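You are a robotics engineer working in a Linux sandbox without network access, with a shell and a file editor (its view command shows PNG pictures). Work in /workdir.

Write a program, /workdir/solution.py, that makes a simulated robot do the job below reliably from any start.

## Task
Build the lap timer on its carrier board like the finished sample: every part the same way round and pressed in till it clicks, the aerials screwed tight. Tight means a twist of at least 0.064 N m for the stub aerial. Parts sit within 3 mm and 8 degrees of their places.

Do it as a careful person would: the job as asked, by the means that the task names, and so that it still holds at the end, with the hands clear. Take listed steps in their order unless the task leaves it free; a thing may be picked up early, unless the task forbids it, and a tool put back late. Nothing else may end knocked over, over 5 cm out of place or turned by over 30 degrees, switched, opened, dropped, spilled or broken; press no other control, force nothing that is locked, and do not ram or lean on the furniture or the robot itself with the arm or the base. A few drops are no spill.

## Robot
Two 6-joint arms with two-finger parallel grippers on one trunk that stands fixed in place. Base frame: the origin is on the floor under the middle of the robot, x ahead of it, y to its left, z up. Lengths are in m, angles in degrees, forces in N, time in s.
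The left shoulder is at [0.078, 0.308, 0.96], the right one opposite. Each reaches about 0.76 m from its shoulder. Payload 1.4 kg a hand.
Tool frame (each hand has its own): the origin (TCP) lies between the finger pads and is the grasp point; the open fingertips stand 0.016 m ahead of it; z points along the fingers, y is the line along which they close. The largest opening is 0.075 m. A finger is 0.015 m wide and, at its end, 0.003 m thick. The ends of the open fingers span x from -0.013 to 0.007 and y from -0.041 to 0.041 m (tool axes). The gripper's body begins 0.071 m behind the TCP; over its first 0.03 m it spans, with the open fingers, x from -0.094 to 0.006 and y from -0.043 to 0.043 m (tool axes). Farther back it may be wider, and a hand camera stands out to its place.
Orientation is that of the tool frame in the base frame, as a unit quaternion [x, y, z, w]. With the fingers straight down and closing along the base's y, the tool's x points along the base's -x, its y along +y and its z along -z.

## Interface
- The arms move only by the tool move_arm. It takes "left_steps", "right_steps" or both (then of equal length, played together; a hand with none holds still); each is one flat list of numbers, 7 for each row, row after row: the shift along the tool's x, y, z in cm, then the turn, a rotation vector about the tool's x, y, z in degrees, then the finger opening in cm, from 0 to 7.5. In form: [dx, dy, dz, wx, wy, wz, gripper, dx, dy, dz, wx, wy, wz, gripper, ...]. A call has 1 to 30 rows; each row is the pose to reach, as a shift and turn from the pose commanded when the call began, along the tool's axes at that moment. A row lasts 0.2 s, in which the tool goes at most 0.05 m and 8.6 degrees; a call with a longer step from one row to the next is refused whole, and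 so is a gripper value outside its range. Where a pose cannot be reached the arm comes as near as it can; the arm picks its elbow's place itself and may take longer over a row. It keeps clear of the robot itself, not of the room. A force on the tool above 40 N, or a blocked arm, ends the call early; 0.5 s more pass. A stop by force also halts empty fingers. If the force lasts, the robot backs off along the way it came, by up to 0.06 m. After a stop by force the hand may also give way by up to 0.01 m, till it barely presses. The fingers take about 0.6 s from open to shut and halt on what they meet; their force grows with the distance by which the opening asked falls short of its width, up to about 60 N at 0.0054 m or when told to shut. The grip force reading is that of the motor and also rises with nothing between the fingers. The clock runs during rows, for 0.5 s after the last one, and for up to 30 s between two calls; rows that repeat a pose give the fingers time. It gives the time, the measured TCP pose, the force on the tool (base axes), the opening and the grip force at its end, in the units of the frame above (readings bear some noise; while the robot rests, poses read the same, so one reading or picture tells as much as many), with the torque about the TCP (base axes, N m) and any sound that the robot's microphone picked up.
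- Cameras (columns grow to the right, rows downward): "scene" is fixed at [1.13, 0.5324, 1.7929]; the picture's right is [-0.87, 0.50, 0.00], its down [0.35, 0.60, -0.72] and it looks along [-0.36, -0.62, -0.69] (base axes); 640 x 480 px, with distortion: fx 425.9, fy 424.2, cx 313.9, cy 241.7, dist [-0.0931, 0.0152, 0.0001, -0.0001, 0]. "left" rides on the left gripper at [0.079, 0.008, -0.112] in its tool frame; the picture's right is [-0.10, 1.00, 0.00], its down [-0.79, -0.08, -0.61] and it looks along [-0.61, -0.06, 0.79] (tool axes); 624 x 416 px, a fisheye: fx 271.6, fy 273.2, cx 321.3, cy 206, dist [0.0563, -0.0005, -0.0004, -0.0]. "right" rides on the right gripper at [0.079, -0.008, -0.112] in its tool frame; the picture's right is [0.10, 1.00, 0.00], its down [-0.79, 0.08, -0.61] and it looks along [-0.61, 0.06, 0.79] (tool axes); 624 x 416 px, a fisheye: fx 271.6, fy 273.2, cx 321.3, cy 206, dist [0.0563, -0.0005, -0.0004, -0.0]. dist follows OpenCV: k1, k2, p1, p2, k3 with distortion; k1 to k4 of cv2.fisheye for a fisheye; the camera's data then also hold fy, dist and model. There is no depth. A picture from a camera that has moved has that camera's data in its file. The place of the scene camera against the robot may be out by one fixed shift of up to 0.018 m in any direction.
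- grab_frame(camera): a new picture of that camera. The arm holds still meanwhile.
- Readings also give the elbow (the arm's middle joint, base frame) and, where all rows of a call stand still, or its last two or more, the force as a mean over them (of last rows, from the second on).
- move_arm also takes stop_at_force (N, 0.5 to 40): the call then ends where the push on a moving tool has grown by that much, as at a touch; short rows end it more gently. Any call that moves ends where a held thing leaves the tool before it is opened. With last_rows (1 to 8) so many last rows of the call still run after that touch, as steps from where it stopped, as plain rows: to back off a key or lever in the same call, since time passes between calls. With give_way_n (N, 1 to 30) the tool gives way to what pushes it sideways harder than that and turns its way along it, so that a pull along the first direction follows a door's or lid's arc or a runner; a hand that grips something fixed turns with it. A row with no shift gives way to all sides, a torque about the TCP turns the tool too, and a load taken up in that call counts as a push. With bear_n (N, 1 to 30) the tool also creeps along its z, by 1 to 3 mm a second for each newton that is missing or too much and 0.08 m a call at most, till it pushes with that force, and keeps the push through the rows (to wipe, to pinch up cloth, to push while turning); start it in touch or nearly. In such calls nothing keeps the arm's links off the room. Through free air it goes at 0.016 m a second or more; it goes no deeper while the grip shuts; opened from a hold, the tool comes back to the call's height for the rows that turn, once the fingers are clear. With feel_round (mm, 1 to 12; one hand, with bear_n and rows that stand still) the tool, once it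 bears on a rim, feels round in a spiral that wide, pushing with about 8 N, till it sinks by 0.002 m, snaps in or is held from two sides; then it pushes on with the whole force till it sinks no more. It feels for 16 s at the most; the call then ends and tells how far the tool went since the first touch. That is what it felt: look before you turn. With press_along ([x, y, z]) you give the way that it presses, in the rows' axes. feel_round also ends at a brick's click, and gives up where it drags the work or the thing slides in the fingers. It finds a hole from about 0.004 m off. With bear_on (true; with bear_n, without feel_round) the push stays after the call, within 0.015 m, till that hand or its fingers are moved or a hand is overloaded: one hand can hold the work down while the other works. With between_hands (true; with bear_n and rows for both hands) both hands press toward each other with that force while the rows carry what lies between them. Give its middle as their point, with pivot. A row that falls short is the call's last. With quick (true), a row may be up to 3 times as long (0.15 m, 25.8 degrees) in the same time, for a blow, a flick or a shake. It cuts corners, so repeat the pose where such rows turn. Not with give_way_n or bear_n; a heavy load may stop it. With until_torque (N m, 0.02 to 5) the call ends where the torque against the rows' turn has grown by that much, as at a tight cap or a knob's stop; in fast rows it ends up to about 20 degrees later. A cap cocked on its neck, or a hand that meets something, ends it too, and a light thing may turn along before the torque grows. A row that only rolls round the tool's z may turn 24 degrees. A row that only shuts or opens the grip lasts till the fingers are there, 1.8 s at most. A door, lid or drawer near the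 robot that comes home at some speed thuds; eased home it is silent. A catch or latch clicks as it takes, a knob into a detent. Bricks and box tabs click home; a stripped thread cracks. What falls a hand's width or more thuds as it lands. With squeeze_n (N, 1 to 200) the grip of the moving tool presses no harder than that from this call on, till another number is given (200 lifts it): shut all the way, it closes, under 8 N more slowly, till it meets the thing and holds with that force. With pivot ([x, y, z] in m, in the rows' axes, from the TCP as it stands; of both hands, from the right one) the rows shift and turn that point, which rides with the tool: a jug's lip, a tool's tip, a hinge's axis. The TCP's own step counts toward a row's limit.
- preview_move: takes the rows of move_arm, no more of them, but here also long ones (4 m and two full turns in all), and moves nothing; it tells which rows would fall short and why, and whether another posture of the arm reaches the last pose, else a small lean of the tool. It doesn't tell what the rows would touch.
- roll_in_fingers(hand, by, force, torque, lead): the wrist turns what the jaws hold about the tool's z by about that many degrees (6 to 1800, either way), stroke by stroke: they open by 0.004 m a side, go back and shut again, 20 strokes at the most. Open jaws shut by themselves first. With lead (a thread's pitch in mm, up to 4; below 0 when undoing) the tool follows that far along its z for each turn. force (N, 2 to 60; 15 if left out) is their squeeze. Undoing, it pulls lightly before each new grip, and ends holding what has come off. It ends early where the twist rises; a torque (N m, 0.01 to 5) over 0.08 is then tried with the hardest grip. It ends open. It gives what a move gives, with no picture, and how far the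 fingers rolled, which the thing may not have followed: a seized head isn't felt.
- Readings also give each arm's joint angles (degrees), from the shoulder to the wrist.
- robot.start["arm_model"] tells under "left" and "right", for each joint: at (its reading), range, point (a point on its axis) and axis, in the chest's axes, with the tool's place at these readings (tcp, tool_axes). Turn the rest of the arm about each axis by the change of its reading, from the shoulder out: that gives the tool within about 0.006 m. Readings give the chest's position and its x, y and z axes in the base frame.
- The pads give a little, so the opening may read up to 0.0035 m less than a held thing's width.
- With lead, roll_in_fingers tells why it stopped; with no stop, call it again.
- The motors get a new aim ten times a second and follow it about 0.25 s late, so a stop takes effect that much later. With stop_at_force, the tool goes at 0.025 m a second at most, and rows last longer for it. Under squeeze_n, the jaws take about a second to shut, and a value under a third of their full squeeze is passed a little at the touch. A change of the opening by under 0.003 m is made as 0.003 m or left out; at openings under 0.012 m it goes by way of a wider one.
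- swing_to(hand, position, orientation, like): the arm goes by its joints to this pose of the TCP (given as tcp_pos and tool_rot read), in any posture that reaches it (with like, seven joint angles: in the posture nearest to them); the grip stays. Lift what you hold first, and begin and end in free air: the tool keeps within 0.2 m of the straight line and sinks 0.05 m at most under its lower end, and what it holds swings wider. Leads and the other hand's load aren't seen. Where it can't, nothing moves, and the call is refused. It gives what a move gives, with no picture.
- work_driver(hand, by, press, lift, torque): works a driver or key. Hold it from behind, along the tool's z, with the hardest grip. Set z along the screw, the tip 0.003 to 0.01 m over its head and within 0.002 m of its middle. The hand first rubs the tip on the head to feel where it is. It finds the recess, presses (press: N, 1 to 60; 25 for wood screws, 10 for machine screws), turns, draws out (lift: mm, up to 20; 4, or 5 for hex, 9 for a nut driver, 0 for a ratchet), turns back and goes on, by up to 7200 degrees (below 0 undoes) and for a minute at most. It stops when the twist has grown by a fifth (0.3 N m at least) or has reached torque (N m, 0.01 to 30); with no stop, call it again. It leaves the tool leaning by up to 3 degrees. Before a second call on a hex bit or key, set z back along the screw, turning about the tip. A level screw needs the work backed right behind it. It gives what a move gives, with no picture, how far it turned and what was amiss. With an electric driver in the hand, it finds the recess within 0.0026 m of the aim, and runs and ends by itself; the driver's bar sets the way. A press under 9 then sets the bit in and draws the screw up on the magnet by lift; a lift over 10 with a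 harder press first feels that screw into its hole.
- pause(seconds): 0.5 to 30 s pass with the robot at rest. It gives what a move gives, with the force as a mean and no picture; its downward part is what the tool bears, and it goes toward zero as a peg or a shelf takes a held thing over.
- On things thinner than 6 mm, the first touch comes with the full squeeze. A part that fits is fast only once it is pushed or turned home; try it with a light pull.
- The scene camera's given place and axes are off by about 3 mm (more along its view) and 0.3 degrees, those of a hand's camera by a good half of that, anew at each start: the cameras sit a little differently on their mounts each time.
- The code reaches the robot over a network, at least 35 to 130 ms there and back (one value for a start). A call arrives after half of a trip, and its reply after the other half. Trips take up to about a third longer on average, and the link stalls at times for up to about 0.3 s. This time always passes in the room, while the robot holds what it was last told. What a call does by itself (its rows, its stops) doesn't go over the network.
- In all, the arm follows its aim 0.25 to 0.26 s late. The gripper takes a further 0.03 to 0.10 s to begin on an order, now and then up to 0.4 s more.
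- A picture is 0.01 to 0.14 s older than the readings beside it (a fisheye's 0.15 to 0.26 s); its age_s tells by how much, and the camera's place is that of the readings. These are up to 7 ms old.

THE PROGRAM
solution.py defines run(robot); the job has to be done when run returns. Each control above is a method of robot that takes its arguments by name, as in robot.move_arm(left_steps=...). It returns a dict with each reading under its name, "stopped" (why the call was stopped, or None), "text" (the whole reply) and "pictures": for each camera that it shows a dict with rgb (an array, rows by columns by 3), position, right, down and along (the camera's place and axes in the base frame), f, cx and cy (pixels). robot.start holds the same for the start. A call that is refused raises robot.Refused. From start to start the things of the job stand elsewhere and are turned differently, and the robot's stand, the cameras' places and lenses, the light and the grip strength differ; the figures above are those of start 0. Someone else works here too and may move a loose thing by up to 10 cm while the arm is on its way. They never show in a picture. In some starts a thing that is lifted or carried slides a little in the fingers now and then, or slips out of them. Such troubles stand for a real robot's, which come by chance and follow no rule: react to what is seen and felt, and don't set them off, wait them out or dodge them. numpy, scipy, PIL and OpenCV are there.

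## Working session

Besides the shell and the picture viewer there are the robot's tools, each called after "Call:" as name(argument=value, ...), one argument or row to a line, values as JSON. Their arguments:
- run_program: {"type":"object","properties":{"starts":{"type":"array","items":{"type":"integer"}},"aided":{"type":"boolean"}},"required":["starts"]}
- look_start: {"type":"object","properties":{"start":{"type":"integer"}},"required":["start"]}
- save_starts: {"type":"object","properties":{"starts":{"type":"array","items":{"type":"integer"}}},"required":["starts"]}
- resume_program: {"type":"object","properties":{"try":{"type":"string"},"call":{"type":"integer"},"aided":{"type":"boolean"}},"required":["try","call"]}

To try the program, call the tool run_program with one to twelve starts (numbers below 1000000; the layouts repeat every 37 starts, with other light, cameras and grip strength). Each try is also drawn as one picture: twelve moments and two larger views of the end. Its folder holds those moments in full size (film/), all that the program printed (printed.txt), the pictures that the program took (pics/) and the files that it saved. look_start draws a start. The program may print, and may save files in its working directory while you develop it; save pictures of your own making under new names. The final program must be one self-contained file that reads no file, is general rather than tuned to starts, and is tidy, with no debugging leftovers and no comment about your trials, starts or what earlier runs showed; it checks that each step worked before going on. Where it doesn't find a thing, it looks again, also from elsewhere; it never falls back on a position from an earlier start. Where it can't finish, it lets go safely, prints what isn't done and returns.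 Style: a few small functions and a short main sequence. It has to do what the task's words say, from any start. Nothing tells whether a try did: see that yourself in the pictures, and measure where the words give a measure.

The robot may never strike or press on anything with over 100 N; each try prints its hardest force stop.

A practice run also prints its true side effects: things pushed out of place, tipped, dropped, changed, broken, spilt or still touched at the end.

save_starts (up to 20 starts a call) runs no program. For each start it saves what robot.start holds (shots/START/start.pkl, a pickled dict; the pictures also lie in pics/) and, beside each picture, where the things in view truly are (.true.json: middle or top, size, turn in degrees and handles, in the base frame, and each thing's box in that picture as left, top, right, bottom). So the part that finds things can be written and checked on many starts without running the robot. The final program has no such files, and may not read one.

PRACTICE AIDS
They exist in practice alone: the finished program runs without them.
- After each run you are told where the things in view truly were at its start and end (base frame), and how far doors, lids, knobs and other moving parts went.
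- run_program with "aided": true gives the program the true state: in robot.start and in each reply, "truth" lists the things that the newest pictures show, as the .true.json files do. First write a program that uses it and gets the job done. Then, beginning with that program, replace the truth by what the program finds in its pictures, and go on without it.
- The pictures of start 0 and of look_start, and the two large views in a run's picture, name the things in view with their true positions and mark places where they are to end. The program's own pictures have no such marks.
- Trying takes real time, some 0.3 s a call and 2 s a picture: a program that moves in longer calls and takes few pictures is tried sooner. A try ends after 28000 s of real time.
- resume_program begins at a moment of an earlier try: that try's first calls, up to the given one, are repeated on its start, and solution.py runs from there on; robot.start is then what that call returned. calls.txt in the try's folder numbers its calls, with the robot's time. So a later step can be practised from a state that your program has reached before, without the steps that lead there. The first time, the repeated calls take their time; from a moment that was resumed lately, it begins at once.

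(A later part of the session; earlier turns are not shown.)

```bash
cd /workdir; cat src/f_plan.py; cat src/d_detect.py
```

```text
# ---------------------------------------------------------------- planning how to take and put a part

PLAY = 9       # how much wider than a part the jaws open
REGRASP = 7    # the cost of setting a part down and taking it anew
BLOCKED = 30   # the cost of having to clear another part away
AWKWARD = 30   # the cost of dragging a part to a better place first


@dataclass
class Grasp:
    """The hand's pose in a part's frame, the part's width between the jaws and what speaks against it; or arrays."""
    pose: np.ndarray
    width: np.ndarray
    cost: np.ndarray


@cache
def grasps(kind):
    ways = []
    for depth, cost in ((1.2, 12), (2.5, 2), (4, 1.25), (6.5, .8)):
        pads = at(z=depth - FINGER[0, 0])
        for spin in range(0, 360 // kind.symmetry, 15 if kind.round else 90):
            ways += [(turn('z', spin) @ pointing((0, 0, hold), 0, angle) @ pads, kind.size[1 - spin // 90 % 2], cost)
                     for hold in kind.holds for angle in range(-180, 180, 5)]
        for spin in range(0, 360 // kind.symmetry, 15) if kind.symmetry > 1 else ():  # by its ends, where it lies flat
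            ways += [(at(z=kind.size[2] / 2) @ turn('z', spin) @ turn('x', way) @ pads, kind.size[2], cost + 3)
                     for way in (90, -90)]
    poses, widths, costs = map(np.array, zip(*ways))
    if kind is BUZZER:  # its square plug shows only from the side
        costs = costs + 8 * (poses[:, 2, 0] + .3).clip(0)
    return Grasp(poses, widths, costs)


def fingertips(hands):
    """Poses of the shut hand in these attitudes that put its lowest edge at the origin."""
    return hands @ at(np.clip(40 * hands[..., 2, 0], -5, 6), 0, -FINGER[0, 0])


def hand_points(hands, width):
    """Points on hands that open and shut round this width, lowered by a margin that grows toward the wrist."""
    shut = hull_points(width)
    points = np.r_[hull_points(width + PLAY), shut[shut[:, 2] > 0]].astype(F32)
    placed = points @ np.swapaxes(hands[:, :3, :3], 1, 2).astype(F32) + origin(hands)[:, None].astype(F32)
    placed[..., 2] -= np.interp(-points[:, 2], [-13, 40, 95], [.3, 2, 5])
    return placed


class Terrain:
    """What is in a hand's way: fixed things forbid a pose, loose ones and a narrow miss make it dearer."""

    def __init__(self, fixed, loose):
        self.heights = height_map([solid for part in loose for solid in part.solids], fixed)
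        self.layers = np.dstack([grow(fixed, 2)] + [grow(self.heights, margin) for margin in (2, 4, 7, 11)])

    def cost(self, hands, width):
        points = hand_points(hands, width)
        depths = (height_at(self.layers, points) - points[..., 2:]).max(1)
        return np.where(depths[:, 0] > 3, np.inf, (depths / 1.5).clip(0, [2, 1, 1, 1, 1]) @ [10, BLOCKED, 4, 1.5, .5])

    def free_spots(self, radius, reserved):
        """The roomiest level spot near the front in each stretch of the bench."""
        heights = self.heights
        uneven = (grow(heights, 1) + grow(-heights, 1) > .5) | (heights < BENCH - 1) | (heights > 3) | reserved
        room = cv2.distanceTransform(np.uint8(~uneven), cv2.DIST_L2, 5) - radius
        x, y = np.indices(MAP_SIZE) + MAP_START[:, None, None]
        merit = np.where((room > 4) & (x < 30) & ((x < -75) | (abs(y) > 115)), room.clip(0, 22) - x / 8, -np.inf)
        spots = []
        for middle in range(-420, 300, 85):
            stretch = np.s_[:, middle - 35 - MAP_START[1]:middle + 35 - MAP_START[1]]
            best = np.unravel_index(merit[stretch].argmax(), merit[stretch].shape)
            if merit[stretch][best] > -np.inf:
                spots.append([array[stretch][best] for array in (x, y, heights)])
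        return spots


class Planner:
    """Finds the cheapest way for a part to its seat, by way of free spots on the bench if need be.

    Without a seat the way ends on any free spot.
    """

    def __init__(self, bench, kind, seat, without, reserved=False):
        self.bench, self.kind, self.seat, self.reserved = bench, kind, seat, reserved
        self.arms, self.grasps = bench.rig.arms, grasps(kind)
        self.twins = turn('z', np.arange(kind.symmetry) * 360 / kind.symmetry)
        fixed, loose = bench.ground, [part for part in bench.loose if part not in without]
        self.terrain = Terrain(fixed, loose)
        self.direct = np.full((len(self.arms), len(self.grasps.cost)), np.inf)
        if seat is not None:
            seated = moved(seat, kind.solids)
            own_bay = grow(height_map(seated), 6) > -100
            self.at_seat = Terrain(np.where(own_bay, F32(corners(seated)[:, 2].min() + kind.floor), fixed), loose)
            self.direct = np.array([self.fitting(arm, self.grasps).min(0) for arm in self.arms])

    def costs(self, arm, poses, grasp, terrain, lean=.65):
        """What holding the part costs, by its pose, by its turns that look alike and by the grasp."""
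        twins = poses[:, None] @ self.twins
        upward = np.einsum('pti,gij->jptg', twins[..., 2, :3].astype(F32), grasp.pose[:, :3, :3].astype(F32))
        place = np.array(np.nonzero((abs(upward[1]) < lean) & (upward[2] < -.1) & (upward[0] < .7)))
        hands = twins[place[0], place[1]] @ grasp.pose[place[2]]
        slack = arm.slack(hands)
        place, hands, slack = place[:, slack > 1], hands[slack > 1], slack[slack > 1]
        pitched, leant = hands[:, 2, 0] ** 2, hands[:, 2, 1] ** 2
        cost = 3 * pitched + 20 * (pitched - .6).clip(0) + 12 * leant + 4 * (1 - slack / 14).clip(0) ** 2
        cost += 8 * (1 - slack / 6).clip(0) ** 2
        cost += (-arm.side * hands[:, 1, 3] - 130).clip(0) / 15  # far across the body an arm's errors are little known
        for width in np.unique(grasp.width):
            these = np.flatnonzero(grasp.width[place[2]] == width)
            for chunk in np.array_split(these, len(these) // 3000 + 1):
                cost[chunk] += terrain.cost(hands[chunk], width)
        for failed in self.bench.failures:
            cost += 5 * np.exp(-(((hands - failed)[:, :3] / [.6, .6, .6, 25]) ** 2).sum((1, 2)))
        table = np.full(upward.shape[1:], np.inf, F32)
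        table[tuple(place)] = cost
        return table

    def seating(self, arm, grasp):
        """What each grasp costs at the seat. Jaws round a module's ends would land on its sockets."""
        by_the_ends = abs(grasp.pose[:, :3, 1]) @ [self.kind.symmetry == 1, 0, 1] > .5
        return self.costs(arm, self.seat[None], grasp, self.at_seat)[0] + np.where(by_the_ends, np.inf, 0)

    def swings(self, arm, grasp):
        """The same for a hand that turns the part clockwise on its seat by 0, 15, 30 ... degrees."""
        costs = self.seating(arm, grasp)
        return np.maximum.accumulate([np.roll(costs, turns, 0) for turns in range(10 if self.kind is AERIAL else 1)])

    def fitting(self, arm, grasp):
        """What fitting costs, by the part's turn and the grasp. An aerial's thread must be started at once."""
        return self.swings(arm, grasp)[2 * (self.kind is AERIAL)]

    @cached_property
    def stages(self):
        """The poses in which the part may be set down, what the way on from each costs, and that for each grasp."""
        kind, poses, risks = self.kind, [], []
        for spot in self.terrain.free_spots(max(kind.size) / 2 + 4, self.reserved):
            for rest in rests(kind):
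                if not (kind is CELL and rest[2, 2] > .5):
                    yaws = range(0, 360 // (kind.symmetry if abs(rest[2, 2]) > .5 else 1), 30)
                    poses += [at(*spot) @ turn('z', yaw) @ rest for yaw in yaws]
                    risks += [0 if np.allclose(rest, rests(kind)[0]) or kind is FUSE else 5] * len(yaws)
        poses = np.array(poses).reshape(-1, 4, 4)
        holding = np.array([self.costs(arm, poses, self.grasps, self.terrain, .1).min(1) for arm in self.arms])
        onward, by_grasp = np.add(risks, REGRASP), self.direct
        for _ in range(3):
            if self.seat is not None:
                best = np.minimum(self.direct, by_grasp) + self.grasps.cost
                onward = np.add(risks, REGRASP) + (holding + best[:, None]).min((0, 2))
            by_grasp = (holding + onward[:, None]).min(1, initial=np.inf)
        return poses, onward, by_grasp

    def first_step(self, part):
        """The arm that takes the part, its grasp with the cost of the whole way, and whether it is to be fitted so."""
        taking = np.array([self.costs(arm, part.pose[None], self.grasps, self.terrain)[0] for arm in self.arms])
        sure_of_tilt = self.kind.round or self.bench.lies_level(part)
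        totals, fits = taking + self.grasps.cost + np.where(sure_of_tilt, self.direct[:, None], np.inf), True
        if totals.min() >= self.direct.min() + REGRASP + 4:
            staged = taking + self.grasps.cost + self.stages[2][:, None]
            totals, fits = (staged, False) if staged.min() < totals.min() else (totals, True)
        arm, twin, index = np.unravel_index(totals.argmin(), totals.shape)
        return self.arms[arm], Grasp(self.twins[twin] @ self.grasps.pose[index], self.grasps.width[index], totals.min()), fits

    def best_seat(self, arm, pose, width):
        """The turn on its seat that suits a part in this grasp best, or None if the grasp is of no use there."""
        costs = self.fitting(arm, Grasp(pose[None], np.array([width]), 0))[:, 0]
        return self.twins[costs.argmin()] if costs.min() < self.direct.min() + 25 else None

    def best_swing(self):
        """The arm and the grasp with which a part on its seat is best worked at, and the turn of a stroke."""
        costs = np.stack([self.swings(arm, self.grasps) for arm in self.arms], -1).T + self.grasps.cost[:, None, None]
        costs = costs + 40 / (np.arange(costs.shape[-1]) + .01)
        if costs.min() == np.inf:
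            raise Trouble('the %s cannot be reached on its seat' % self.kind.name)
        arm, index, twin, steps = np.unravel_index(costs.argmin(), costs.shape)
        return self.arms[arm], Grasp(self.twins[twin] @ self.grasps.pose[index], self.grasps.width[index], 0), 15 * steps

    def best_way(self, part):
        """The open way along which a part is best dragged, and what it costs to go on from its end."""
        heights, rise = self.terrain.heights, self.terrain.heights - F32(corners(part.solids)[:, 2].min())
        rough = blur(np.where(heights < BENCH - 1, F32(30), np.maximum(rise - 1, -rise / 8).clip(0, 8)), min(part.kind.size) / 3)
        ways = np.concatenate([turn('z', np.arange(0, 360, 10))[:, :3, 0] * length for length in (20, 40, 65, 90)])
        bumps = height_at(rough, part.middle + np.linspace(ways / 4, ways, 8))
        costs = 20 * (bumps.max(0) + bumps[-1]) + norm(ways, axis=1) / 8
        likely = [i for i in np.argsort(costs)[:30] if costs[i] < costs.min() + 50]
        poses = at(*ways[likely].T) @ part.pose
        taking = np.array([self.costs(arm, poses, self.grasps, self.terrain).min(1) for arm in self.arms])
        onward = (taking + self.grasps.cost + np.minimum(self.direct, self.stages[2])[:, None]).min((0, 2)).clip(0, 100)
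        off_middle = abs(origin(inv(self.bench.rig.base) @ poses)[:, 0] - 450)
        best = np.argmin(costs[likely] + onward + off_middle / 8)
        return ways[likely[best]], onward[best]

    def best_drag(self, part, way):
        """The arm and the shut hand's place on a part's top with which it is dragged along a way."""
        top = np.r_[part.middle[:2], corners(part.solids)[:, 2].max()]
        hands = fingertips(pointing((0, 0, 0), *(a.ravel() for a in np.mgrid[0:360:20, 0:56:8])))
        tips = Grasp(hands, np.zeros(len(hands)), 0)
        places = at(*np.linspace(top, top + way, 5).T)
        costs = np.array([self.costs(arm, places, tips, self.terrain)[:, 0].sum(0) for arm in self.arms])
        if costs.min() == np.inf:
            raise Trouble('the %s cannot be reached where it lies' % self.kind.name)
        arm, index = np.unravel_index(costs.argmin(), costs.shape)
        return self.arms[arm], Grasp(inv(part.pose) @ at(*top) @ hands[index], -PLAY, 0)

    def best_stage(self, arm, pose, width):
        """Where a part is best set down from a grasp, or None."""
        poses, onward, _ = self.stages
        costs = self.costs(arm, poses, Grasp(pose[None], np.array([width]), 0), self.terrain, .25)[..., 0]
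        costs = costs + np.minimum(onward, 200)[:, None]
        if costs.min(initial=np.inf) < np.inf:
            stage, twin = np.unravel_index(costs.argmin(), costs.shape)
            return poses[stage] @ self.twins[twin]
# ---------------------------------------------------------------- finding loose parts

PITCH = 1.5  # mm between the samples of a patch
MAP_START, MAP_SIZE = np.array([-340, -800]), (600, 1400)


@dataclass(eq=False)
class Part:
    kind: Kind
    pose: np.ndarray
    quality: float = 1.0  # of a loose part: how well it was seen; of a fitted one: whether it proved fast
    turned: float = 0.0   # how far it has been screwed on
    laid: bool = False    # whether the robot has just laid it down so

    @property
    def middle(self):
        return put(self.pose, [0, 0, self.kind.size[2] / 2])

    @property
    def solids(self):
        return moved(self.pose, self.kind.solids)


def height_map(solids, ground=None):
    """The height of the solids over each square millimetre."""
    heights = np.full(MAP_SIZE, -200, F32) if ground is None else ground.copy()
    for solid in solids:
        low = np.clip(np.floor(solid.corners.min(0)[:2]) - MAP_START, 0, MAP_SIZE).astype(int)
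        high = np.clip(np.ceil(solid.corners.max(0)[:2]) + 1 - MAP_START, 0, MAP_SIZE).astype(int)
        x, y = np.ogrid[low[0]:high[0], low[1]:high[1]]
        top, bottom = np.inf, -np.inf
        for (a, b, c), offset in zip(solid.normals, solid.offsets):
            level = (offset - a * (x + MAP_START[0]) - b * (y + MAP_START[1])) / (c if abs(c) > 1e-6 else 1e-6)
            top, bottom = (top, np.maximum(bottom, level)) if c < -1e-6 else (np.minimum(top, level), bottom)
        cells = heights[low[0]:high[0], low[1]:high[1]]
        np.maximum(cells, np.where(top >= bottom, top, -200), out=cells)
    return heights


def height_at(heights, points):
    rows, columns = (np.clip(points[..., i] - (MAP_START[i] - .5), 0, MAP_SIZE[i] - 1).astype(int) for i in (0, 1))
    return heights[rows, columns]


def placed_as_seen(views, solids):
    """The mat or the tray where it truly lies. The top of each is less yellow than the bench."""
    low, high = solids[0].corners.min(0), solids[0].corners.max(0)
    middle, half, reach = np.r_[(low + high)[:2] / 2, high[2]], (high - low) / 2, 70
    x, y = (np.arange(-int(side) - 16 - reach, int(side) + 17 + reach) for side in half[:2])
    grid, edges = np.stack(np.broadcast_arrays(x[:, None], y, 0), -1), 0
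    for view in views:
        yellow, clear = (cv2.remap(image.astype(F32), view.pixel(grid + middle).astype(F32), None, cv2.INTER_LINEAR)
                         for image in (tones(blur(view.rgb.astype(F32), 1))[..., 2], view.clear))
        edges = edges + np.dstack(np.gradient(yellow)).clip(-.02, .02) * clear[..., None]
    fits = []
    for yaw in range(-10, 11):
        outside = (abs(put(turn('z', -yaw), grid[reach:-reach, reach:-reach])) - half)[..., :2].max(2).clip(-2, 2)
        _, score, _, place = cv2.minMaxLoc(cv2.matchTemplate(edges, np.dstack(np.gradient(F32(outside))), cv2.TM_CCORR))
        fits.append((score, place[1] - reach, place[0] - reach, yaw))
    _, x, y, yaw = max(fits)
    return moved(at(x, y) @ at(*middle) @ turn('z', yaw) @ at(*-middle), solids)


@cache
def rests(kind):
    """The ways in which a part can lie on a level top, the usual ones first."""
    sides = [turn('y', 90) @ turn('z', spin) for spin in ((0,) if kind.round else (0, 90, 180, 270)[:4 // kind.symmetry])]
    ways = [np.eye(4), turn('y', 180), *sides]
    if kind in (CELL, AERIAL):
        ways = [sides[0], ways[0]]
    ways = [way @ at(z=-kind.size[2] / 2) for way in ways]
    return [at(z=-put(way, corners(kind.solids))[:, 2].min()) @ way for way in ways]


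def nearest_rest(kind, pose):
    axes = np.s_[2:3] if kind.round else np.s_[0:3]
    return min(rests(kind), key=lambda rest: norm(rest[2, axes] - pose[2, axes]))


def odds(kind, poses):
    """How likely it is that a part lies in this way."""
    return np.where((abs(poses[..., 2, 2] - rests(kind)[0][2, 2]) < .45) | (kind is FUSE), 1, .75)


def support(ground, part):
    """The level on which a part lies, and by how much its highest prop is higher.

    On an edge it lies on the higher level if that bears nearly half of it.
    """
    points = part.kind.bulk @ part.pose[:3, :3].T + part.middle
    under = np.sort(height_at(ground, points[points[:, 2] < points[:, 2].min() + 3.5]).clip(-32))
    level = under[len(under) * 3 // 5:].mean()
    return level, under[-1] - level


def end_for_end(view, part):
    """The turn that mends a cap's or knob's pose if its hole shows where its top should be, or the other way round."""
    size, sight = part.kind.size, origin(view.camera) - part.middle
    top_shows = part.pose[:3, 2] @ sight / norm(sight)
    if part.kind in (KNOB, START_CAP, STOP_CAP) and abs(top_shows) > .4:
        end, ring = UP * size[2] * (top_shows > 0), turn('z', np.arange(0, 360, 45))[:, :3, 0]
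        spots = [view.pixel(put(part.pose, end + ring * radius)).T[::-1] for radius in (1, size[0] / 3)]
        inner, outer = (map_coordinates(view.rgb.max(2) + F32(8), spot, order=1) for spot in spots)
        if (inner.min() < .55 * np.median(outer)) if top_shows > 0 else (inner.min() > .8 * np.median(outer)):
            return at(z=size[2]) @ turn('x', 180)
    return np.eye(4)


def unlike(seen, colour, darker, brighter):
    """Under 1 where a tone could be this colour in some light."""
    strength = norm(colour[1:]) + 1e-6
    along = seen[..., 1:] @ colour[1:] / strength - strength
    across = seen[..., 1:] @ (colour[:0:-1] * [1, -1]) / strength
    light = seen[..., 0] - colour[0]
    off = np.maximum(np.maximum(-light - darker, light - brighter), 0)
    return (along / (.25 + .45 * strength)) ** 2 + (across / (.25 + .15 * strength)) ** 2 + (off / .45) ** 2


def outlines(kind, turns, plane, steps):
    """A part in each orientation as seen square to a plane: twice the colour's number, plus one if it faces up."""
    to_part = (np.swapaxes(turns[:, :3, :3], 1, 2) @ plane[:3, :3]).astype(F32)
    grid = np.stack(np.broadcast_arrays(steps, steps[:, None], 1), -1).astype(F32)
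    shape = (len(turns), len(steps), len(steps))
    depth, face, colours = np.full(shape, np.inf, F32), np.full(shape, -1, np.int8), {}
    for solid in moved(at(z=-kind.size[2] / 2), kind.solids):
        outline = solid.corners @ to_part[..., :2]
        inside = (steps >= outline.min(1)[..., None]) & (steps <= outline.max(1)[..., None])
        which, row, column = np.nonzero(inside[:, 1, :, None] & inside[:, 0, None])
        normals = (solid.normals @ to_part + 1e-6).astype(F32).T
        slope = normals[2][:, which]
        cuts = (solid.offsets.astype(F32)[:, None] - normals[0][:, which] * grid[row, column, 0]
                - normals[1][:, which] * grid[row, column, 1]) / slope
        entries = np.where(slope < 0, cuts, -np.inf)
        entry = entries.max(0)
        hit = (entry < np.where(slope < 0, np.inf, cuts).min(0)) & (entry < depth[which, row, column])
        numbers = [2 * colours.setdefault(tuple(colour), len(colours)) for colour in solid.colours]
        looks, place = numbers + (turns[:, 2, :3] @ solid.normals.T > .5), (which[hit], row[hit], column[hit])
        depth[place], face[place] = entry[hit], looks[which[hit], entries[:, hit].argmax(0)]
    return face, list(colours)


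class Scan:
    """A picture parted into bench and things, in which parts are sought one after the other."""

    def __init__(self, bench, view):
        self.bench, self.view = bench, view
        tops = ([TABLE], bench.mat, bench.tray, [LEDGE])
        bodies = [(solids, inv(view.camera)) for solids in (*tops, moved(bench.carrier, bench.board()), FIXTURES)]
        drawing = Drawing(view.lens, bodies, np.s_[0:view.lens.size[1], 0:view.lens.size[0]])
        body = drawing.body[drawing.face[:, :, 0]]
        self.points = put(view.camera, np.moveaxis(drawing.rays[..., 0], 0, -1) / (drawing.nearness[..., :1] + 1e-6))
        self.known = view.clear & (grow(np.uint8((body < 0) | (body > 3 + (view.information is not None))), 1) == 0)
        image = blur(view.rgb.astype(F32), .6)
        areas = [(self.known & (body == i), colour) for i, colour in enumerate((WOOD, PINK, PLANK, SLATE))]
        areas = [(area, colour, np.median(image[area], 0)) for area, colour in areas if area.sum() > 300]
        gain = np.average([usual / colour for _, colour, usual in areas] + [np.ones(3)], 0,
                          [area.sum() * (colour != SLATE) for area, colour, _ in areas] + [1])
        self.tones = tones(image / gain)
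        unlike_board = (((self.tones - tones(mean4(drawing.colours[drawing.face]))) / [1, .4, .4]) ** 2).sum(2)
        unlike_board = cv2.morphologyEx(F32(1.8 * unlike_board - .15).clip(0, 1), cv2.MORPH_OPEN, np.ones((5, 5)))
        self.taken, self.on_carrier = np.zeros(body.shape, F32), grow(np.uint8(body == 4), 2) > 0
        self.thing = self.known * np.where(self.on_carrier, unlike_board, F32(1))
        for area, _, usual in areas:
            near = grow(np.uint8(area), 4) > 0
            self.thing[near] = np.minimum(self.thing, self.unlike_top(area, tones(usual / gain)))[near]
        bare = (1 - self.thing) * self.known * (body == 0)
        self.glare = blur(bare * F32(image[..., 2] / gain[2] - WOOD[2]).clip(0), 15) / (blur(bare, 15) + .01)

    def unlike_top(self, area, usual):
        """How much each pixel differs from this top as it looks nearby, in glare or in shade."""
        shaded = unlike(self.tones, usual, .5, .2) * 4
        plain = area * (shaded < .6)
        for _ in range(5):
            weight = (plain * area).astype(F32)
            local = (blur(self.tones * weight[..., None], 5) + usual * 1e-3) / (blur(weight, 5) + 1e-3)[..., None]
            differs = (((self.tones - local) / [.28, .16, .2]) ** 2).sum(2)
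            plain = (differs < .3) | (shaded < .3)
        return np.minimum(np.minimum(differs, shaded), 1)

    def patch(self, point):
        """Samples the picture on a plane through the point that faces the camera."""
        self.plane = facing(self.view.camera, point)
        steps = np.arange(-36, 37) * PITCH
        grid = put(self.plane, np.stack(np.broadcast_arrays(steps, steps[:, None], 0), -1))
        pixels = self.view.pixel(grid).astype(F32)
        seen, thing, known, taken, glare = (cv2.remap(image.astype(F32), pixels, None, cv2.INTER_LINEAR)
                                            for image in (self.tones, self.thing, self.known, self.taken, self.glare))
        self.sample, self.gains = (seen, thing, known, taken, glare[36, 36]), {}

    def gain(self, colour, upward):
        """What each sample of the patch says for a face of this colour. Where the bench glares, so may a part's top."""
        if (colour, upward) not in self.gains:
            seen, thing, known, taken, glare = self.sample
            shades = np.add.outer([0, glare / 2, glare], colour) if upward else [np.multiply(colour, SIDE_LIGHT)]
            darker = .5 if colour == YELLOW else .2
            misfit = np.min([unlike(seen, tones(shade), darker, .2) for shade in shades], 0).clip(0, 1)
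            self.gains[colour, upward] = (thing - .8 * misfit) * known * (1 - taken) - .3 * taken - .05 * (1 - known)
        return self.gains[colour, upward]

    def match(self, kind, turns, reach):
        """For each of a part's orientations its best score in the patch, its shift there and its area."""
        half = int(norm(kind.size) / 2 / PITCH)
        reach = min(reach, 36 - half)
        steps = np.arange(-half, half + 1) * PITCH
        face, looks = outlines(kind, turns, self.plane, steps)
        scores, edge = 0, 36 - half - reach
        for index in np.unique(face)[1:]:
            gain = self.gain(looks[index // 2], index % 2)[edge:73 - edge, edge:73 - edge].astype(F32)
            used = (face == index).any(0)
            shifted = np.lib.stride_tricks.sliding_window_view(gain, (2 * reach + 1,) * 2)[used]
            scores = scores + (face[:, used] == index).astype(F32) @ shifted.reshape(len(shifted), -1)
        shifts = (np.stack(np.divmod(scores.argmax(1), 2 * reach + 1)[::-1], 1) - reach) * PITCH
        return scores.max(1), shifts, (face >= 0).sum((1, 2))

    def rest_on_ground(self, kind, attitude, point):
        """The part as it lies on the ground, on the line of sight through a point."""
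        eye, rise = origin(self.view.camera), nearest_rest(kind, attitude)[2] @ [0, 0, kind.size[2] / 2, 1]
        level = height_at(self.bench.ground, point + kind.bulk).max(initial=-32)
        for _ in range(3):
            point = eye + (point - eye) * (level + rise - eye[2]) / (point[2] - eye[2])
            part = Part(kind, at(*point) @ attitude @ at(z=-kind.size[2] / 2))
            level = support(self.bench.ground, part)[0]
        return part

    def guesses(self, kind):
        """The likeliest few, distinct ways in which a part may lie in the patch: (score, kind, orientation, point)."""
        yaws = turn('z', np.arange(0, 360, 20))
        ways = [frame(way[:3, :3], (0, 0, 0)) for way in rests(kind)]
        turns = [(yaws[:len(yaws) // kind.symmetry + 1] if abs(way[2, 2]) > .5 else yaws) @ way for way in ways]
        turns = np.concatenate(turns)
        scores, shifts, _ = self.match(kind, turns, 12 if max(kind.size) > 30 else 8)
        scores = scores * odds(kind, turns)
        for _ in range(min(4, len(turns) // 6)):
            best = scores.argmax()
            yield scores[best], kind, turns[best], put(self.plane, [*shifts[best], 0])
            scores[norm(gap(turns[best], turns), axis=1) < 50] = 0

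    def polish(self, kind, attitude, point):
        """Turns a guess to its best score, and tilts it where it may lie tilted. Gives the score and the part."""
        part = self.rest_on_ground(kind, attitude, point)
        self.patch(part.middle)
        axes, up = 'z' if self.bench.lies_level(part) else 'zxy', attitude[2, :3]
        for size in (16, 10, 10, 6, 3):
            turns = np.array([attitude] + [turn(axis, size * way) @ attitude for axis in axes for way in (1, -1)])
            scores, shifts, areas = self.match(kind, turns, 3)
            tilts = np.degrees(np.arccos(np.clip(turns[:, 2, :3] @ up, -1, 1)))
            scores = scores - areas * (.015 * (tilts > 1) + .0012 * tilts)
            best = scores.argmax()
            attitude = turns[best]
        part = self.rest_on_ground(kind, attitude, put(self.plane, [*shifts[best], 0]))
        part.quality = scores[best] / areas[best]
        return scores[best], part

    def best_part(self, point, kinds):
        """The part that best explains the picture round a point. One that was seen there before gets a hearing too."""
        self.patch(point)
        guesses = sorted((guess for kind in kinds for guess in self.guesses(kind)), key=lambda guess: -guess[0])
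        earlier = [part for part in self.bench.loose
                   if part.kind in kinds and norm(part.middle - point) < max(part.kind.size) * .6]
        guesses = [(np.inf, part.kind, frame(part.pose[:3, :3], (0, 0, 0)), part.middle) for part in earlier] + guesses[:12]
        best, best_merit = None, 5
        for (rough, *guess), old in zip_longest(guesses, earlier):
            if rough > max(.7 * best_merit, 12):
                score, part = self.polish(*guess)
                score = score * (1.25 if old and old.laid else odds(part.kind, part.pose))
                if score > best_merit and part.quality > .2:
                    match = self.bench.refine(self.view, part, 8 if old else 3)
                    merit = score * max(match, 0) ** 2
                    part.quality = part.quality * match + max(match - .75, 0) + .1 * bool(old and match > .7)
                    if merit > best_merit and match > .55:
                        best, best_merit = part, merit
        return best

    def parts(self, kinds, centre, radius):
        """All parts of these kinds that lie within the radius."""
        x, y = self.points[..., 0], self.points[..., 1]
        open_ground = (np.hypot(x - centre[0], y - centre[1]) < radius) & (x < 130) & (y > -640) & (y < 380)
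        on_carrier = (abs(centre - origin(self.bench.carrier))[:2] < [85, 125]).all()
        open_ground &= on_carrier | ~self.on_carrier
        sigma = 4.5 * self.view.lens.focal[0] / norm(centre - origin(self.view.camera))
        earlier = np.zeros_like(self.thing)
        for part in self.bench.loose:
            cv2.circle(earlier, self.view.pixel(part.middle).round().astype(int), 2, .45, -1)
        found = []
        for _ in range(30):
            heat = np.maximum(blur(self.thing * (1 - self.taken), sigma), earlier * (1 - self.taken)) * open_ground
            peak = np.unravel_index(heat.argmax(), heat.shape)
            if heat[peak] < .4:
                break
            sight = self.points[peak] - origin(self.view.camera)
            part = self.best_part(self.points[peak] + sight * 7 / sight[2], kinds)
            if part and part.quality > (.3 if part.middle[2] > BENCH else .5):  # the gap by the bench's end deceives
                outline = cv2.convexHull(self.view.pixel(corners(part.solids)).round().astype(np.int32))
                cv2.fillConvexPoly(self.taken, outline, 1)
                part.pose = part.pose @ end_for_end(self.view, part)
                found.append(part)
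                if self.taken[peak]:
                    continue
            open_ground &= norm(self.points - self.points[peak], axis=-1) > 9
        return found
```

```bash
cd /workdir; cat src/e_arm.py
```

```text
# ---------------------------------------------------------------- the arms

DOWN = turn('y', 180)
WRIST = np.array([-44, 0, -166.3])
UPPER_ARM, FOREARM, ELBOW_KINK = 264.0, np.hypot(245, 60), np.degrees(np.arctan2(60, 245))
LIMITS = np.array([(-100, 75), (-60, 117), (ELBOW_KINK + 12, 170), (-87.5, 87.5), (3, 177), (-117.5, 117.5)]).T
STIFFNESS = np.array([80, 80, 80, 10, 10, 10]) * 1e3  # N mm per radian
SPARE_REACH = 6  # mm; an arm that is stretched farther starts to swing when it touches something
FRICTION, RUN_UP = .27, 1.0  # how far a joint lags in its direction of motion, and the way that brings this about
LONGEST_PUSH = 300  # how far a command may lie beyond the hand
TRUNK = np.array([(97, 0, -125, 1), (-95, 0, -85, 1)]), (170, 215)  # two points of the hand and the least x for each
PARKED = np.array([-50, 5, 100, 70, 90, 0.])

# Unknowns of an arm: six joint offsets, the camera's shift and turn on its mount, three joints' sag, two links' lengths.
ERROR_SPREAD = np.r_[1.2, [2] * 5, 1.2, 1.2, 1.7, [.15] * 3, .4, .7, 2, 4, 4]
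USUAL_SAG = np.array([0, 1.8, 7.5])


def forward(side, joints, longer=(0, 0)):
    q = np.moveaxis(joints, -1, 0)
    return (at(60, 300 * side, 960) @ turn('z', -side * q[0]) @ at(20) @ turn('y', q[1]) @ at(z=UPPER_ARM + longer[0])
            @ turn('y', q[2] - 90 - ELBOW_KINK) @ at(FOREARM + longer[1]) @ turn('y', q[3] - 90 + ELBOW_KINK) @ at(z=-74)
            @ turn('x', side * (q[4] - 90)) @ turn('z', side * q[5]) @ DOWN @ at(*-WRIST))


def inverse(side, pose, longer=(0, 0)):
    """The joints for a pose in the base frame, and how much farther the arm could stretch."""
    upper, fore = UPPER_ARM + longer[0], FOREARM + longer[1]
    x, y, z = np.moveaxis(origin(pose) + pose[..., :3, :3] @ WRIST - [60, 300 * side, 960], -1, 0)
    heading = np.degrees(np.arctan2(y, x))
    hand = turn('z', -heading) @ pose @ DOWN
    pitch = np.arctan2(hand[..., 0, 2], hand[..., 2, 2])
    lean, roll = -np.arcsin(np.clip(hand[..., 1, 2], -1, 1)), np.arctan2(hand[..., 1, 0], hand[..., 1, 1])
    out, up = np.hypot(x, y) - 20 + 74 * np.sin(pitch), z + 74 * np.cos(pitch)
    bend = np.arccos(np.clip((out ** 2 + up ** 2 - upper ** 2 - fore ** 2) / (2 * upper * fore), -1, .996))
    shoulder = np.degrees(np.arctan2(out, up) - np.arctan2(fore * np.sin(bend), upper + fore * np.cos(bend)))
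    elbow = np.degrees(bend) + ELBOW_KINK
    joints = np.stack([-side * heading, shoulder, elbow, np.degrees(pitch) - shoulder - elbow + 180,
                       90 + side * np.degrees(lean), side * np.degrees(roll)], -1)
    return joints, upper + fore - np.hypot(out, up)


def misreading(joints, errors):
    """By how much the joints truly stand off their readings."""
    upper, fore, hand = np.moveaxis(np.radians(np.cumsum(joints[..., 1:4], -1)), -1, 0)
    wrist_load = .1 * np.sin(hand)
    elbow_load = wrist_load + .454 * np.sin(fore - np.radians(ELBOW_KINK))
    loads = np.stack([elbow_load + .792 * np.sin(upper), elbow_load, wrist_load], -1)
    offsets = errors[:6] + np.zeros_like(joints)
    offsets[..., 1:4] += (USUAL_SAG + errors[12:15]) * loads
    return offsets


def pointing(point, yaw=0.0, pitch=0.0):
    """A hand pose with level jaws: straight down, leant forward by pitch, then turned by yaw."""
    return at(*point) @ turn('z', yaw) @ turn('y', -np.asarray(pitch)) @ DOWN


def hull_points(opening):
    """Points all over the hand's surface and its camera."""
    points = [(x, y, z) for x, z in ((95, -96), (97, -130), (60, -96), (35, -85), (8, -71), (20, -150), (-50, -150))
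              for y in (-24, -12, 0, 12, 24)]
    depths = np.r_[16, 13, 9, 4, -4, -13, -25, -38, -48, -71]
    for side in (1, -1):
        rings = finger_rings(opening, side).reshape(len(FINGER), -1)
        rings = np.stack([np.interp(-depths, -FINGER[:, 0], column) for column in rings.T], 1).reshape(-1, 4, 3)
        points += [*rings.reshape(-1, 3), *(rings[:, 1] + rings[:, 2]) / 2, *(rings[:2, 0] + rings[:2, 3]) / 2]
    return np.array(points, float)


class Arm:
    """One arm with its camera. It is moved by true poses; what it is told makes up for its known errors."""

    def __init__(self, rig, name, side):
        self.rig, self.name, self.side = rig, name, side
        self.lens = Lens(rig.robot.start['pictures'][name])
        self.errors = np.zeros(len(ERROR_SPREAD))
        self.tcp_sightings = []
        self.opening = 75.0
        self.load = np.zeros((0, 3))
        self.note(rig.robot.start)
        self.aim, self.lag, self.stopped = self.joints, np.zeros(6), None

    def note(self, reply):
        axes = Rotation.from_quat(reply[self.name + '_tool_rot']).as_matrix()
        self.joints = inverse(self.side, frame(axes, np.multiply(reply[self.name + '_tcp_pos'], 1e3)))[0]
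        self.width = reply[self.name + '_grip_width'] * 1e3
        self.rig.heard += str(reply.get('heard') or '')
        self.rig.time = reply['time']

    def mount(self, errors):
        nominal = at(78.9, 7.7 * self.side, -112.3) @ turn('z', 90 + 5.6 * self.side) @ turn('x', -37.75)
        return nominal @ step(errors[6:12])

    def pose_at(self, joints):
        return self.rig.base @ forward(self.side, joints + misreading(joints, self.errors), self.errors[15:])

    @property
    def pose(self):
        return self.pose_at(self.joints)

    def solve(self, pose):
        """The joints to tell for a pose, or for the nearest one within reach."""
        joints = inverse(self.side, inv(self.rig.base) @ pose, self.errors[15:])[0]
        return np.clip(joints - misreading(joints - misreading(joints, self.errors), self.errors), *LIMITS)

    def slack(self, poses):
        """How far poses are from the arm's limits, in degrees, with 2 mm of reach counted as one."""
        poses = inv(self.rig.base) @ poses
        joints, stretch = inverse(self.side, poses, self.errors[15:])
        joints = joints - misreading(joints, self.errors)
        room = np.minimum(stretch - SPARE_REACH, (poses[..., 0, :] @ TRUNK[0].T - TRUNK[1]).min(-1))
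        return np.minimum(np.minimum(joints - LIMITS[0], LIMITS[1] - joints).min(-1), room / 2)

    def rows(self, start, path, stride, swing=8.0):
        """Spaces rows along a path of joints, by at most so many mm and degrees."""
        path = np.vstack([start, path])
        path = np.linspace(path[:-1], path[1:], 6, axis=1).reshape(-1, 6)
        poses = forward(self.side, path)
        steps = gap(poses[:-1], poses[1:])
        effort = np.r_[0, np.cumsum(np.maximum(norm(steps[:, :3], axis=1) / stride, norm(steps[:, 3:], axis=1) / swing))]
        marks = np.linspace(0, effort[-1], int(effort[-1]) + 2)[1:]
        return np.stack([np.interp(marks, effort, column) for column in path.T], 1)

    def send(self, rows, **options):
        """Plays rows of joints."""
        for chunk in np.array_split(rows, (len(rows) + 29) // 30):
            steps = gap(forward(self.side, self.aim), forward(self.side, chunk))
            steps = np.c_[steps[:, :3] / 10, steps[:, 3:], np.full(len(chunk), self.opening / 10)]
            reply = self.rig.robot.move_arm(**{self.name + '_steps': steps.ravel().tolist()}, **options)
            self.note(reply)
            self.aim, self.stopped = chunk[-1], reply['stopped']
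            if self.stopped or any('out of reach' in key for key in reply):
                return self.rig.renew(self)

    def renew(self):
        """Commands the arm's aim outright; all other moves are steps from the last command."""
        for _ in range(3):
            pose = forward(self.side, self.aim)
            try:
                reply = self.rig.robot.swing_to(
                    hand=self.name, position=(origin(pose) / 1e3).tolist(), like=np.insert(self.aim, 2, 0).tolist(),
                    orientation=Rotation.from_matrix(pose[:3, :3]).as_quat().tolist())
            except self.rig.robot.Refused:
                return
            self.note(reply)
            if not reply['stopped']:
                return
            self.aim = self.joints

    def play(self, path, stride=40.0, swing=8.0, rest=1, **options):
        rows = self.rows(self.aim, path, stride, swing)
        self.send(np.vstack([rows, *[rows[-1]] * rest]), **options)

    def sweep(self, commands, counts):
        """Goes through the commands in so many rows each. An arm that strains counts as blocked where a call ends."""
        ends = np.vstack([self.aim, commands])
        self.send(np.vstack([np.linspace(a, b, max(count, len(self.rows(a, b, 45))) + 1)[1:]
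                             for a, b, count in zip(ends, ends[1:], counts)]))

    def line(self, start, end):
        change = gap(start, end)
        shares = np.linspace(0, 1, 13)[1:]
        return self.solve(np.array([start @ step(change * share) for share in shares]))

    def follow(self, path, **options):
        """Plays a path of joints, each told ahead by as much as its friction keeps it back."""
        self.play(np.clip(path + FRICTION * np.tanh(3 * np.gradient(path, axis=0)), *LIMITS), **options)

    def go(self, *poses, **options):
        """Moves through the poses in straight lines."""
        poses = [self.pose_at(self.aim), *poses]
        self.play(np.vstack([self.line(a, b) for a, b in zip(poses, poses[1:])]), **options)

    def lower(self, pose, height, touching=False):
        """Comes straight down to a pose, and learns by how much the joints lag there. Gives the shift that is left.

        A run-up makes every joint arrive from a known side, so that its friction acts alike each time.
        """
        path = self.solve(at(z=np.linspace(height, 0, 5)) @ pose)
        way = np.sign(path[-1] - path[0] + .1)
        path = np.clip(path + self.lag + way * FRICTION, *LIMITS)
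        run_up = np.clip(path[0] - way * (RUN_UP - way * (path[-1] - path[0])).clip(0), *LIMITS)
        self.send(np.vstack([self.rows(self.aim, path[0], 15), run_up, run_up, self.rows(run_up, path, 7), path[-1]]))
        miss = origin(pose) - origin(self.pose)
        if not touching and np.abs(miss).max() < 5:
            self.lag = self.lag + self.solve(pose) - self.joints
            self.lag /= max(np.abs(self.lag).max() / 1.5, 1)
        return miss

    def hover(self, pose):
        """Travels to a pose in free air and comes down to it as it will come down to the work below."""
        for last_try in (False, True):
            self.travel(at(z=12) @ pose, rest=0)
            self.lag = np.zeros(6)
            if np.abs(self.lower(pose, 12)).max() < 7 or last_try:
                return
            self.rig.renew(self)

    def lift(self, height, stride=15):
        self.go(at(z=height) @ self.pose, stride=stride)

    def raised(self, poses):
        """The poses, lifted till the hand and its load clear all that stands on the bench."""
        points = np.r_[hull_points(self.width), self.load] @ np.swapaxes(poses[:, :3, :3], 1, 2) + origin(poses)[:, None]
        need = (height_at(self.rig.skyline, points) - points[..., 2]).max(1)
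        return at(z=maximum_filter1d(need, 5).clip(0)) @ poses

    def rise(self, stride=20):
        self.go(*self.raised(self.pose[None]), stride=stride, rest=0)

    def travel(self, pose, rest=1):
        """Goes up, across by the joints and down to a pose."""
        for _ in range(3):
            start, goal = self.pose_at(self.aim), self.solve(pose)
            across = self.raised(self.pose_at(np.linspace(self.aim, goal, 25)))
            up = self.rows(self.aim, self.line(start, across[0]), 30)
            over = self.rows(up[-1], self.solve(across), 42)
            down = self.rows(over[-1], self.line(across[-1], pose), 22)
            self.send(np.vstack([up, over, over[-1], down, *[down[-1]] * rest]))
            if self.stopped or np.abs(self.aim - goal).max() < 4:
                break
        if self.stopped:
            raise Trouble('the %s arm was stopped on its way' % self.name)

    def park(self):
        if np.abs(self.aim - PARKED).max() > 3:
            self.travel(self.pose_at(PARKED), rest=0)

    def grip(self, opening, **options):
        self.opening = opening
        self.play(self.aim, **options)

    def pushing(self, pose, point, force):
        """The command with which the soft joints, held in a pose, push on a point with a force."""
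        joints = self.solve(pose)
        changes = self.pose_at(joints + np.eye(6) * 1e-3) @ inv(self.pose_at(joints))
        torques = (changes[:, :3] @ np.r_[point, 1] - point) @ force / np.radians(1e-3)
        commands = np.clip(joints + np.degrees(torques / STIFFNESS) * np.linspace(0, 1, 60)[:, None], *LIMITS)
        ahead = norm(origin(forward(self.side, commands)) - origin(forward(self.side, joints)), axis=1)
        return commands[ahead < LONGEST_PUSH][-1]

    def look(self):
        reply = self.rig.robot.grab_frame(camera=self.name)
        picture = reply['pictures'][self.name]
        self.rig.heard += str(reply.get('heard') or '')
        left, _, right = np.linalg.svd(np.stack([picture['right'], picture['down'], picture['along']], 1))
        camera = frame(left @ right, np.multiply(picture['position'], 1e3))
        self.joints = inverse(self.side, camera @ inv(self.mount(np.zeros(12))))[0]
        mount = self.mount(self.errors)
        return View(picture['rgb'], self.lens, self.pose @ mount, mount, self.width, self.joints)

    def viewpoint(self, point, distance, yaws=(0, 20, -20), steepest=-10):
        """An easy pose from which the point shows well clear of the fingers."""
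        shoulder = put(self.rig.base, [60, 300 * self.side, 960])
        heading = np.degrees(np.arctan2(*(point - shoulder)[1::-1]))
        pitch, yaw = (a.ravel() for a in np.meshgrid(np.arange(steepest, 56, 4), yaws))
        mount = self.mount(self.errors)
        poses = pointing(point, heading + yaw, pitch) @ at(*-put(mount @ turn('x', 19), [0, 0, distance]))
        return self.raised(poses[[np.argmin(pitch + np.abs(yaw) / 5 + 9 * np.maximum(8 - self.slack(poses), 0))]])[0]


def locate_carrier(picture):
    """The base frame in the carrier's, roughly, from the green board and the pink mat in the scene picture."""
    xs, ys = np.arange(200, 900, 2), np.arange(-800, 600, 2)
    ground = np.stack(np.broadcast_arrays(xs[:, None], ys, CARRIER_HEIGHT), -1) / 1e3 - picture['position']
    seen = ground.reshape(-1, 3) @ np.stack([picture['right'], picture['down'], picture['along']], 1)
    matrix = np.array([[picture['f'], 0, picture['cx']], [0, picture['fy'], picture['cy']], [0, 0, 1]])
    pixels = cv2.projectPoints(seen, np.zeros(3), np.zeros(3), matrix, np.array(picture['dist'], float))[0]
    top = cv2.remap(picture['rgb'], pixels.reshape(len(xs), len(ys), 2).astype(F32), None, cv2.INTER_LINEAR) + F32(8)
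    red, green, blue = np.moveaxis(top, -1, 0)

    def count(mask, length, width):
        return cv2.boxFilter(mask.astype(F32), -1, (width // 2, length // 2), normalize=False)

    board, mat = (green > 1.12 * blue) & (green > 1.02 * red), (red > 1.15 * green) & (blue > green)
    score = 2 * count(board, 140, 220) - count(board, 170, 250) + np.roll(count(mat, 126, 280), (36, 144), (0, 1)) / 2
    row, column = np.unravel_index(score.argmax(), score.shape)
    return at(-xs[row], -ys[column], -CARRIER_HEIGHT)


class Rig:
    """Both arms and where the robot stands against the carrier."""

    def __init__(self, robot):
        self.robot, self.time, self.heard = robot, 0.0, ''
        self.base = locate_carrier(robot.start['pictures']['scene'])
        self.arms = Arm(self, 'right', -1), Arm(self, 'left', 1)
        self.sightings = {arm: [] for arm in self.arms}
        self.skyline = np.full(MAP_SIZE, 80, F32)
        self.renew()

    def renew(self, astray=None):
        """At the start and after a stop the commands of both arms are not known. An arm that is astray stays so."""
        if astray:
            astray.aim = np.clip(astray.joints, *LIMITS)
        for arm in self.arms:
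            arm.renew()

    def use(self, arm):
        for other in self.arms:
            if other is not arm:
                other.park()

    def arm_near(self, point):
        return self.arms[int(put(inv(self.base), point)[1] > 0)]

    def learn(self, arm, view, information):
        """Fits the robot's stand and the arms' errors to all the camera poses that the carrier has shown."""
        weights = np.linalg.cholesky(inv(inv(information + np.eye(6) * 1e-4) + inv(spread(.9, .9, .9, .3, .3, .3)))).T
        self.sightings[arm].append((view.joints, inv(view.camera), weights))

        def unpack(x):
            return turn('z', x[2]) @ at(x[0], x[1], -CARRIER_HEIGHT), np.split(x[3:], 2)

        def misses(x):
            (base, both), terms = unpack(x), [x[2:3] / .25]
            for a, errors in zip(self.arms, both):
                terms.append(errors / ERROR_SPREAD)
                if self.sightings[a]:
                    joints, boards, trust = map(np.array, zip(*self.sightings[a]))
                    cameras = base @ forward(a.side, joints + misreading(joints, errors), errors[15:]) @ a.mount(errors)
                    terms.append((trust @ gap(np.eye(4), cameras @ boards)[..., None]).ravel())
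                    terms.append((origin(inv(a.mount(errors))) - np.median(a.tcp_sightings, 0)) / [.15, .3, .8])
            return np.concatenate(terms)

        yaw = gap(np.eye(4), self.base)[5]
        x = np.r_[origin(turn('z', -yaw) @ self.base)[:2], yaw, self.arms[0].errors, self.arms[1].errors]
        x = least_squares(misses, x, method='lm').x
        self.base, (self.arms[0].errors, self.arms[1].errors) = unpack(x)

    def calibrate(self, arm):
        """Looks at the carrier from several sides to learn the arm's errors."""
        self.use(arm)
        for y, distance, yaws, steepest in ((20, 250, [0], 5), (0, 200, [-45, -30], 10), (40, 190, [40, 25], 20),
                                            (30, 185, [0], 42), (50, 220, [-20, 20], -10)):
            arm.travel(arm.viewpoint(np.array([-10, y * arm.side, 0]), distance, np.multiply(yaws, arm.side), steepest))
            view = arm.look()
            arm.tcp_sightings.append(finger_offset(view, arm.mount(np.zeros(12))))
            information = register(view, CARRIER, reaches=(12,) if self.sightings[arm] else (50, 12), doubt=20)
            if information is not None:
                self.learn(arm, view, information)
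        if len(self.sightings[arm]) < 2:
            raise Trouble('the %s hand did not find the carrier board' % arm.name)
```

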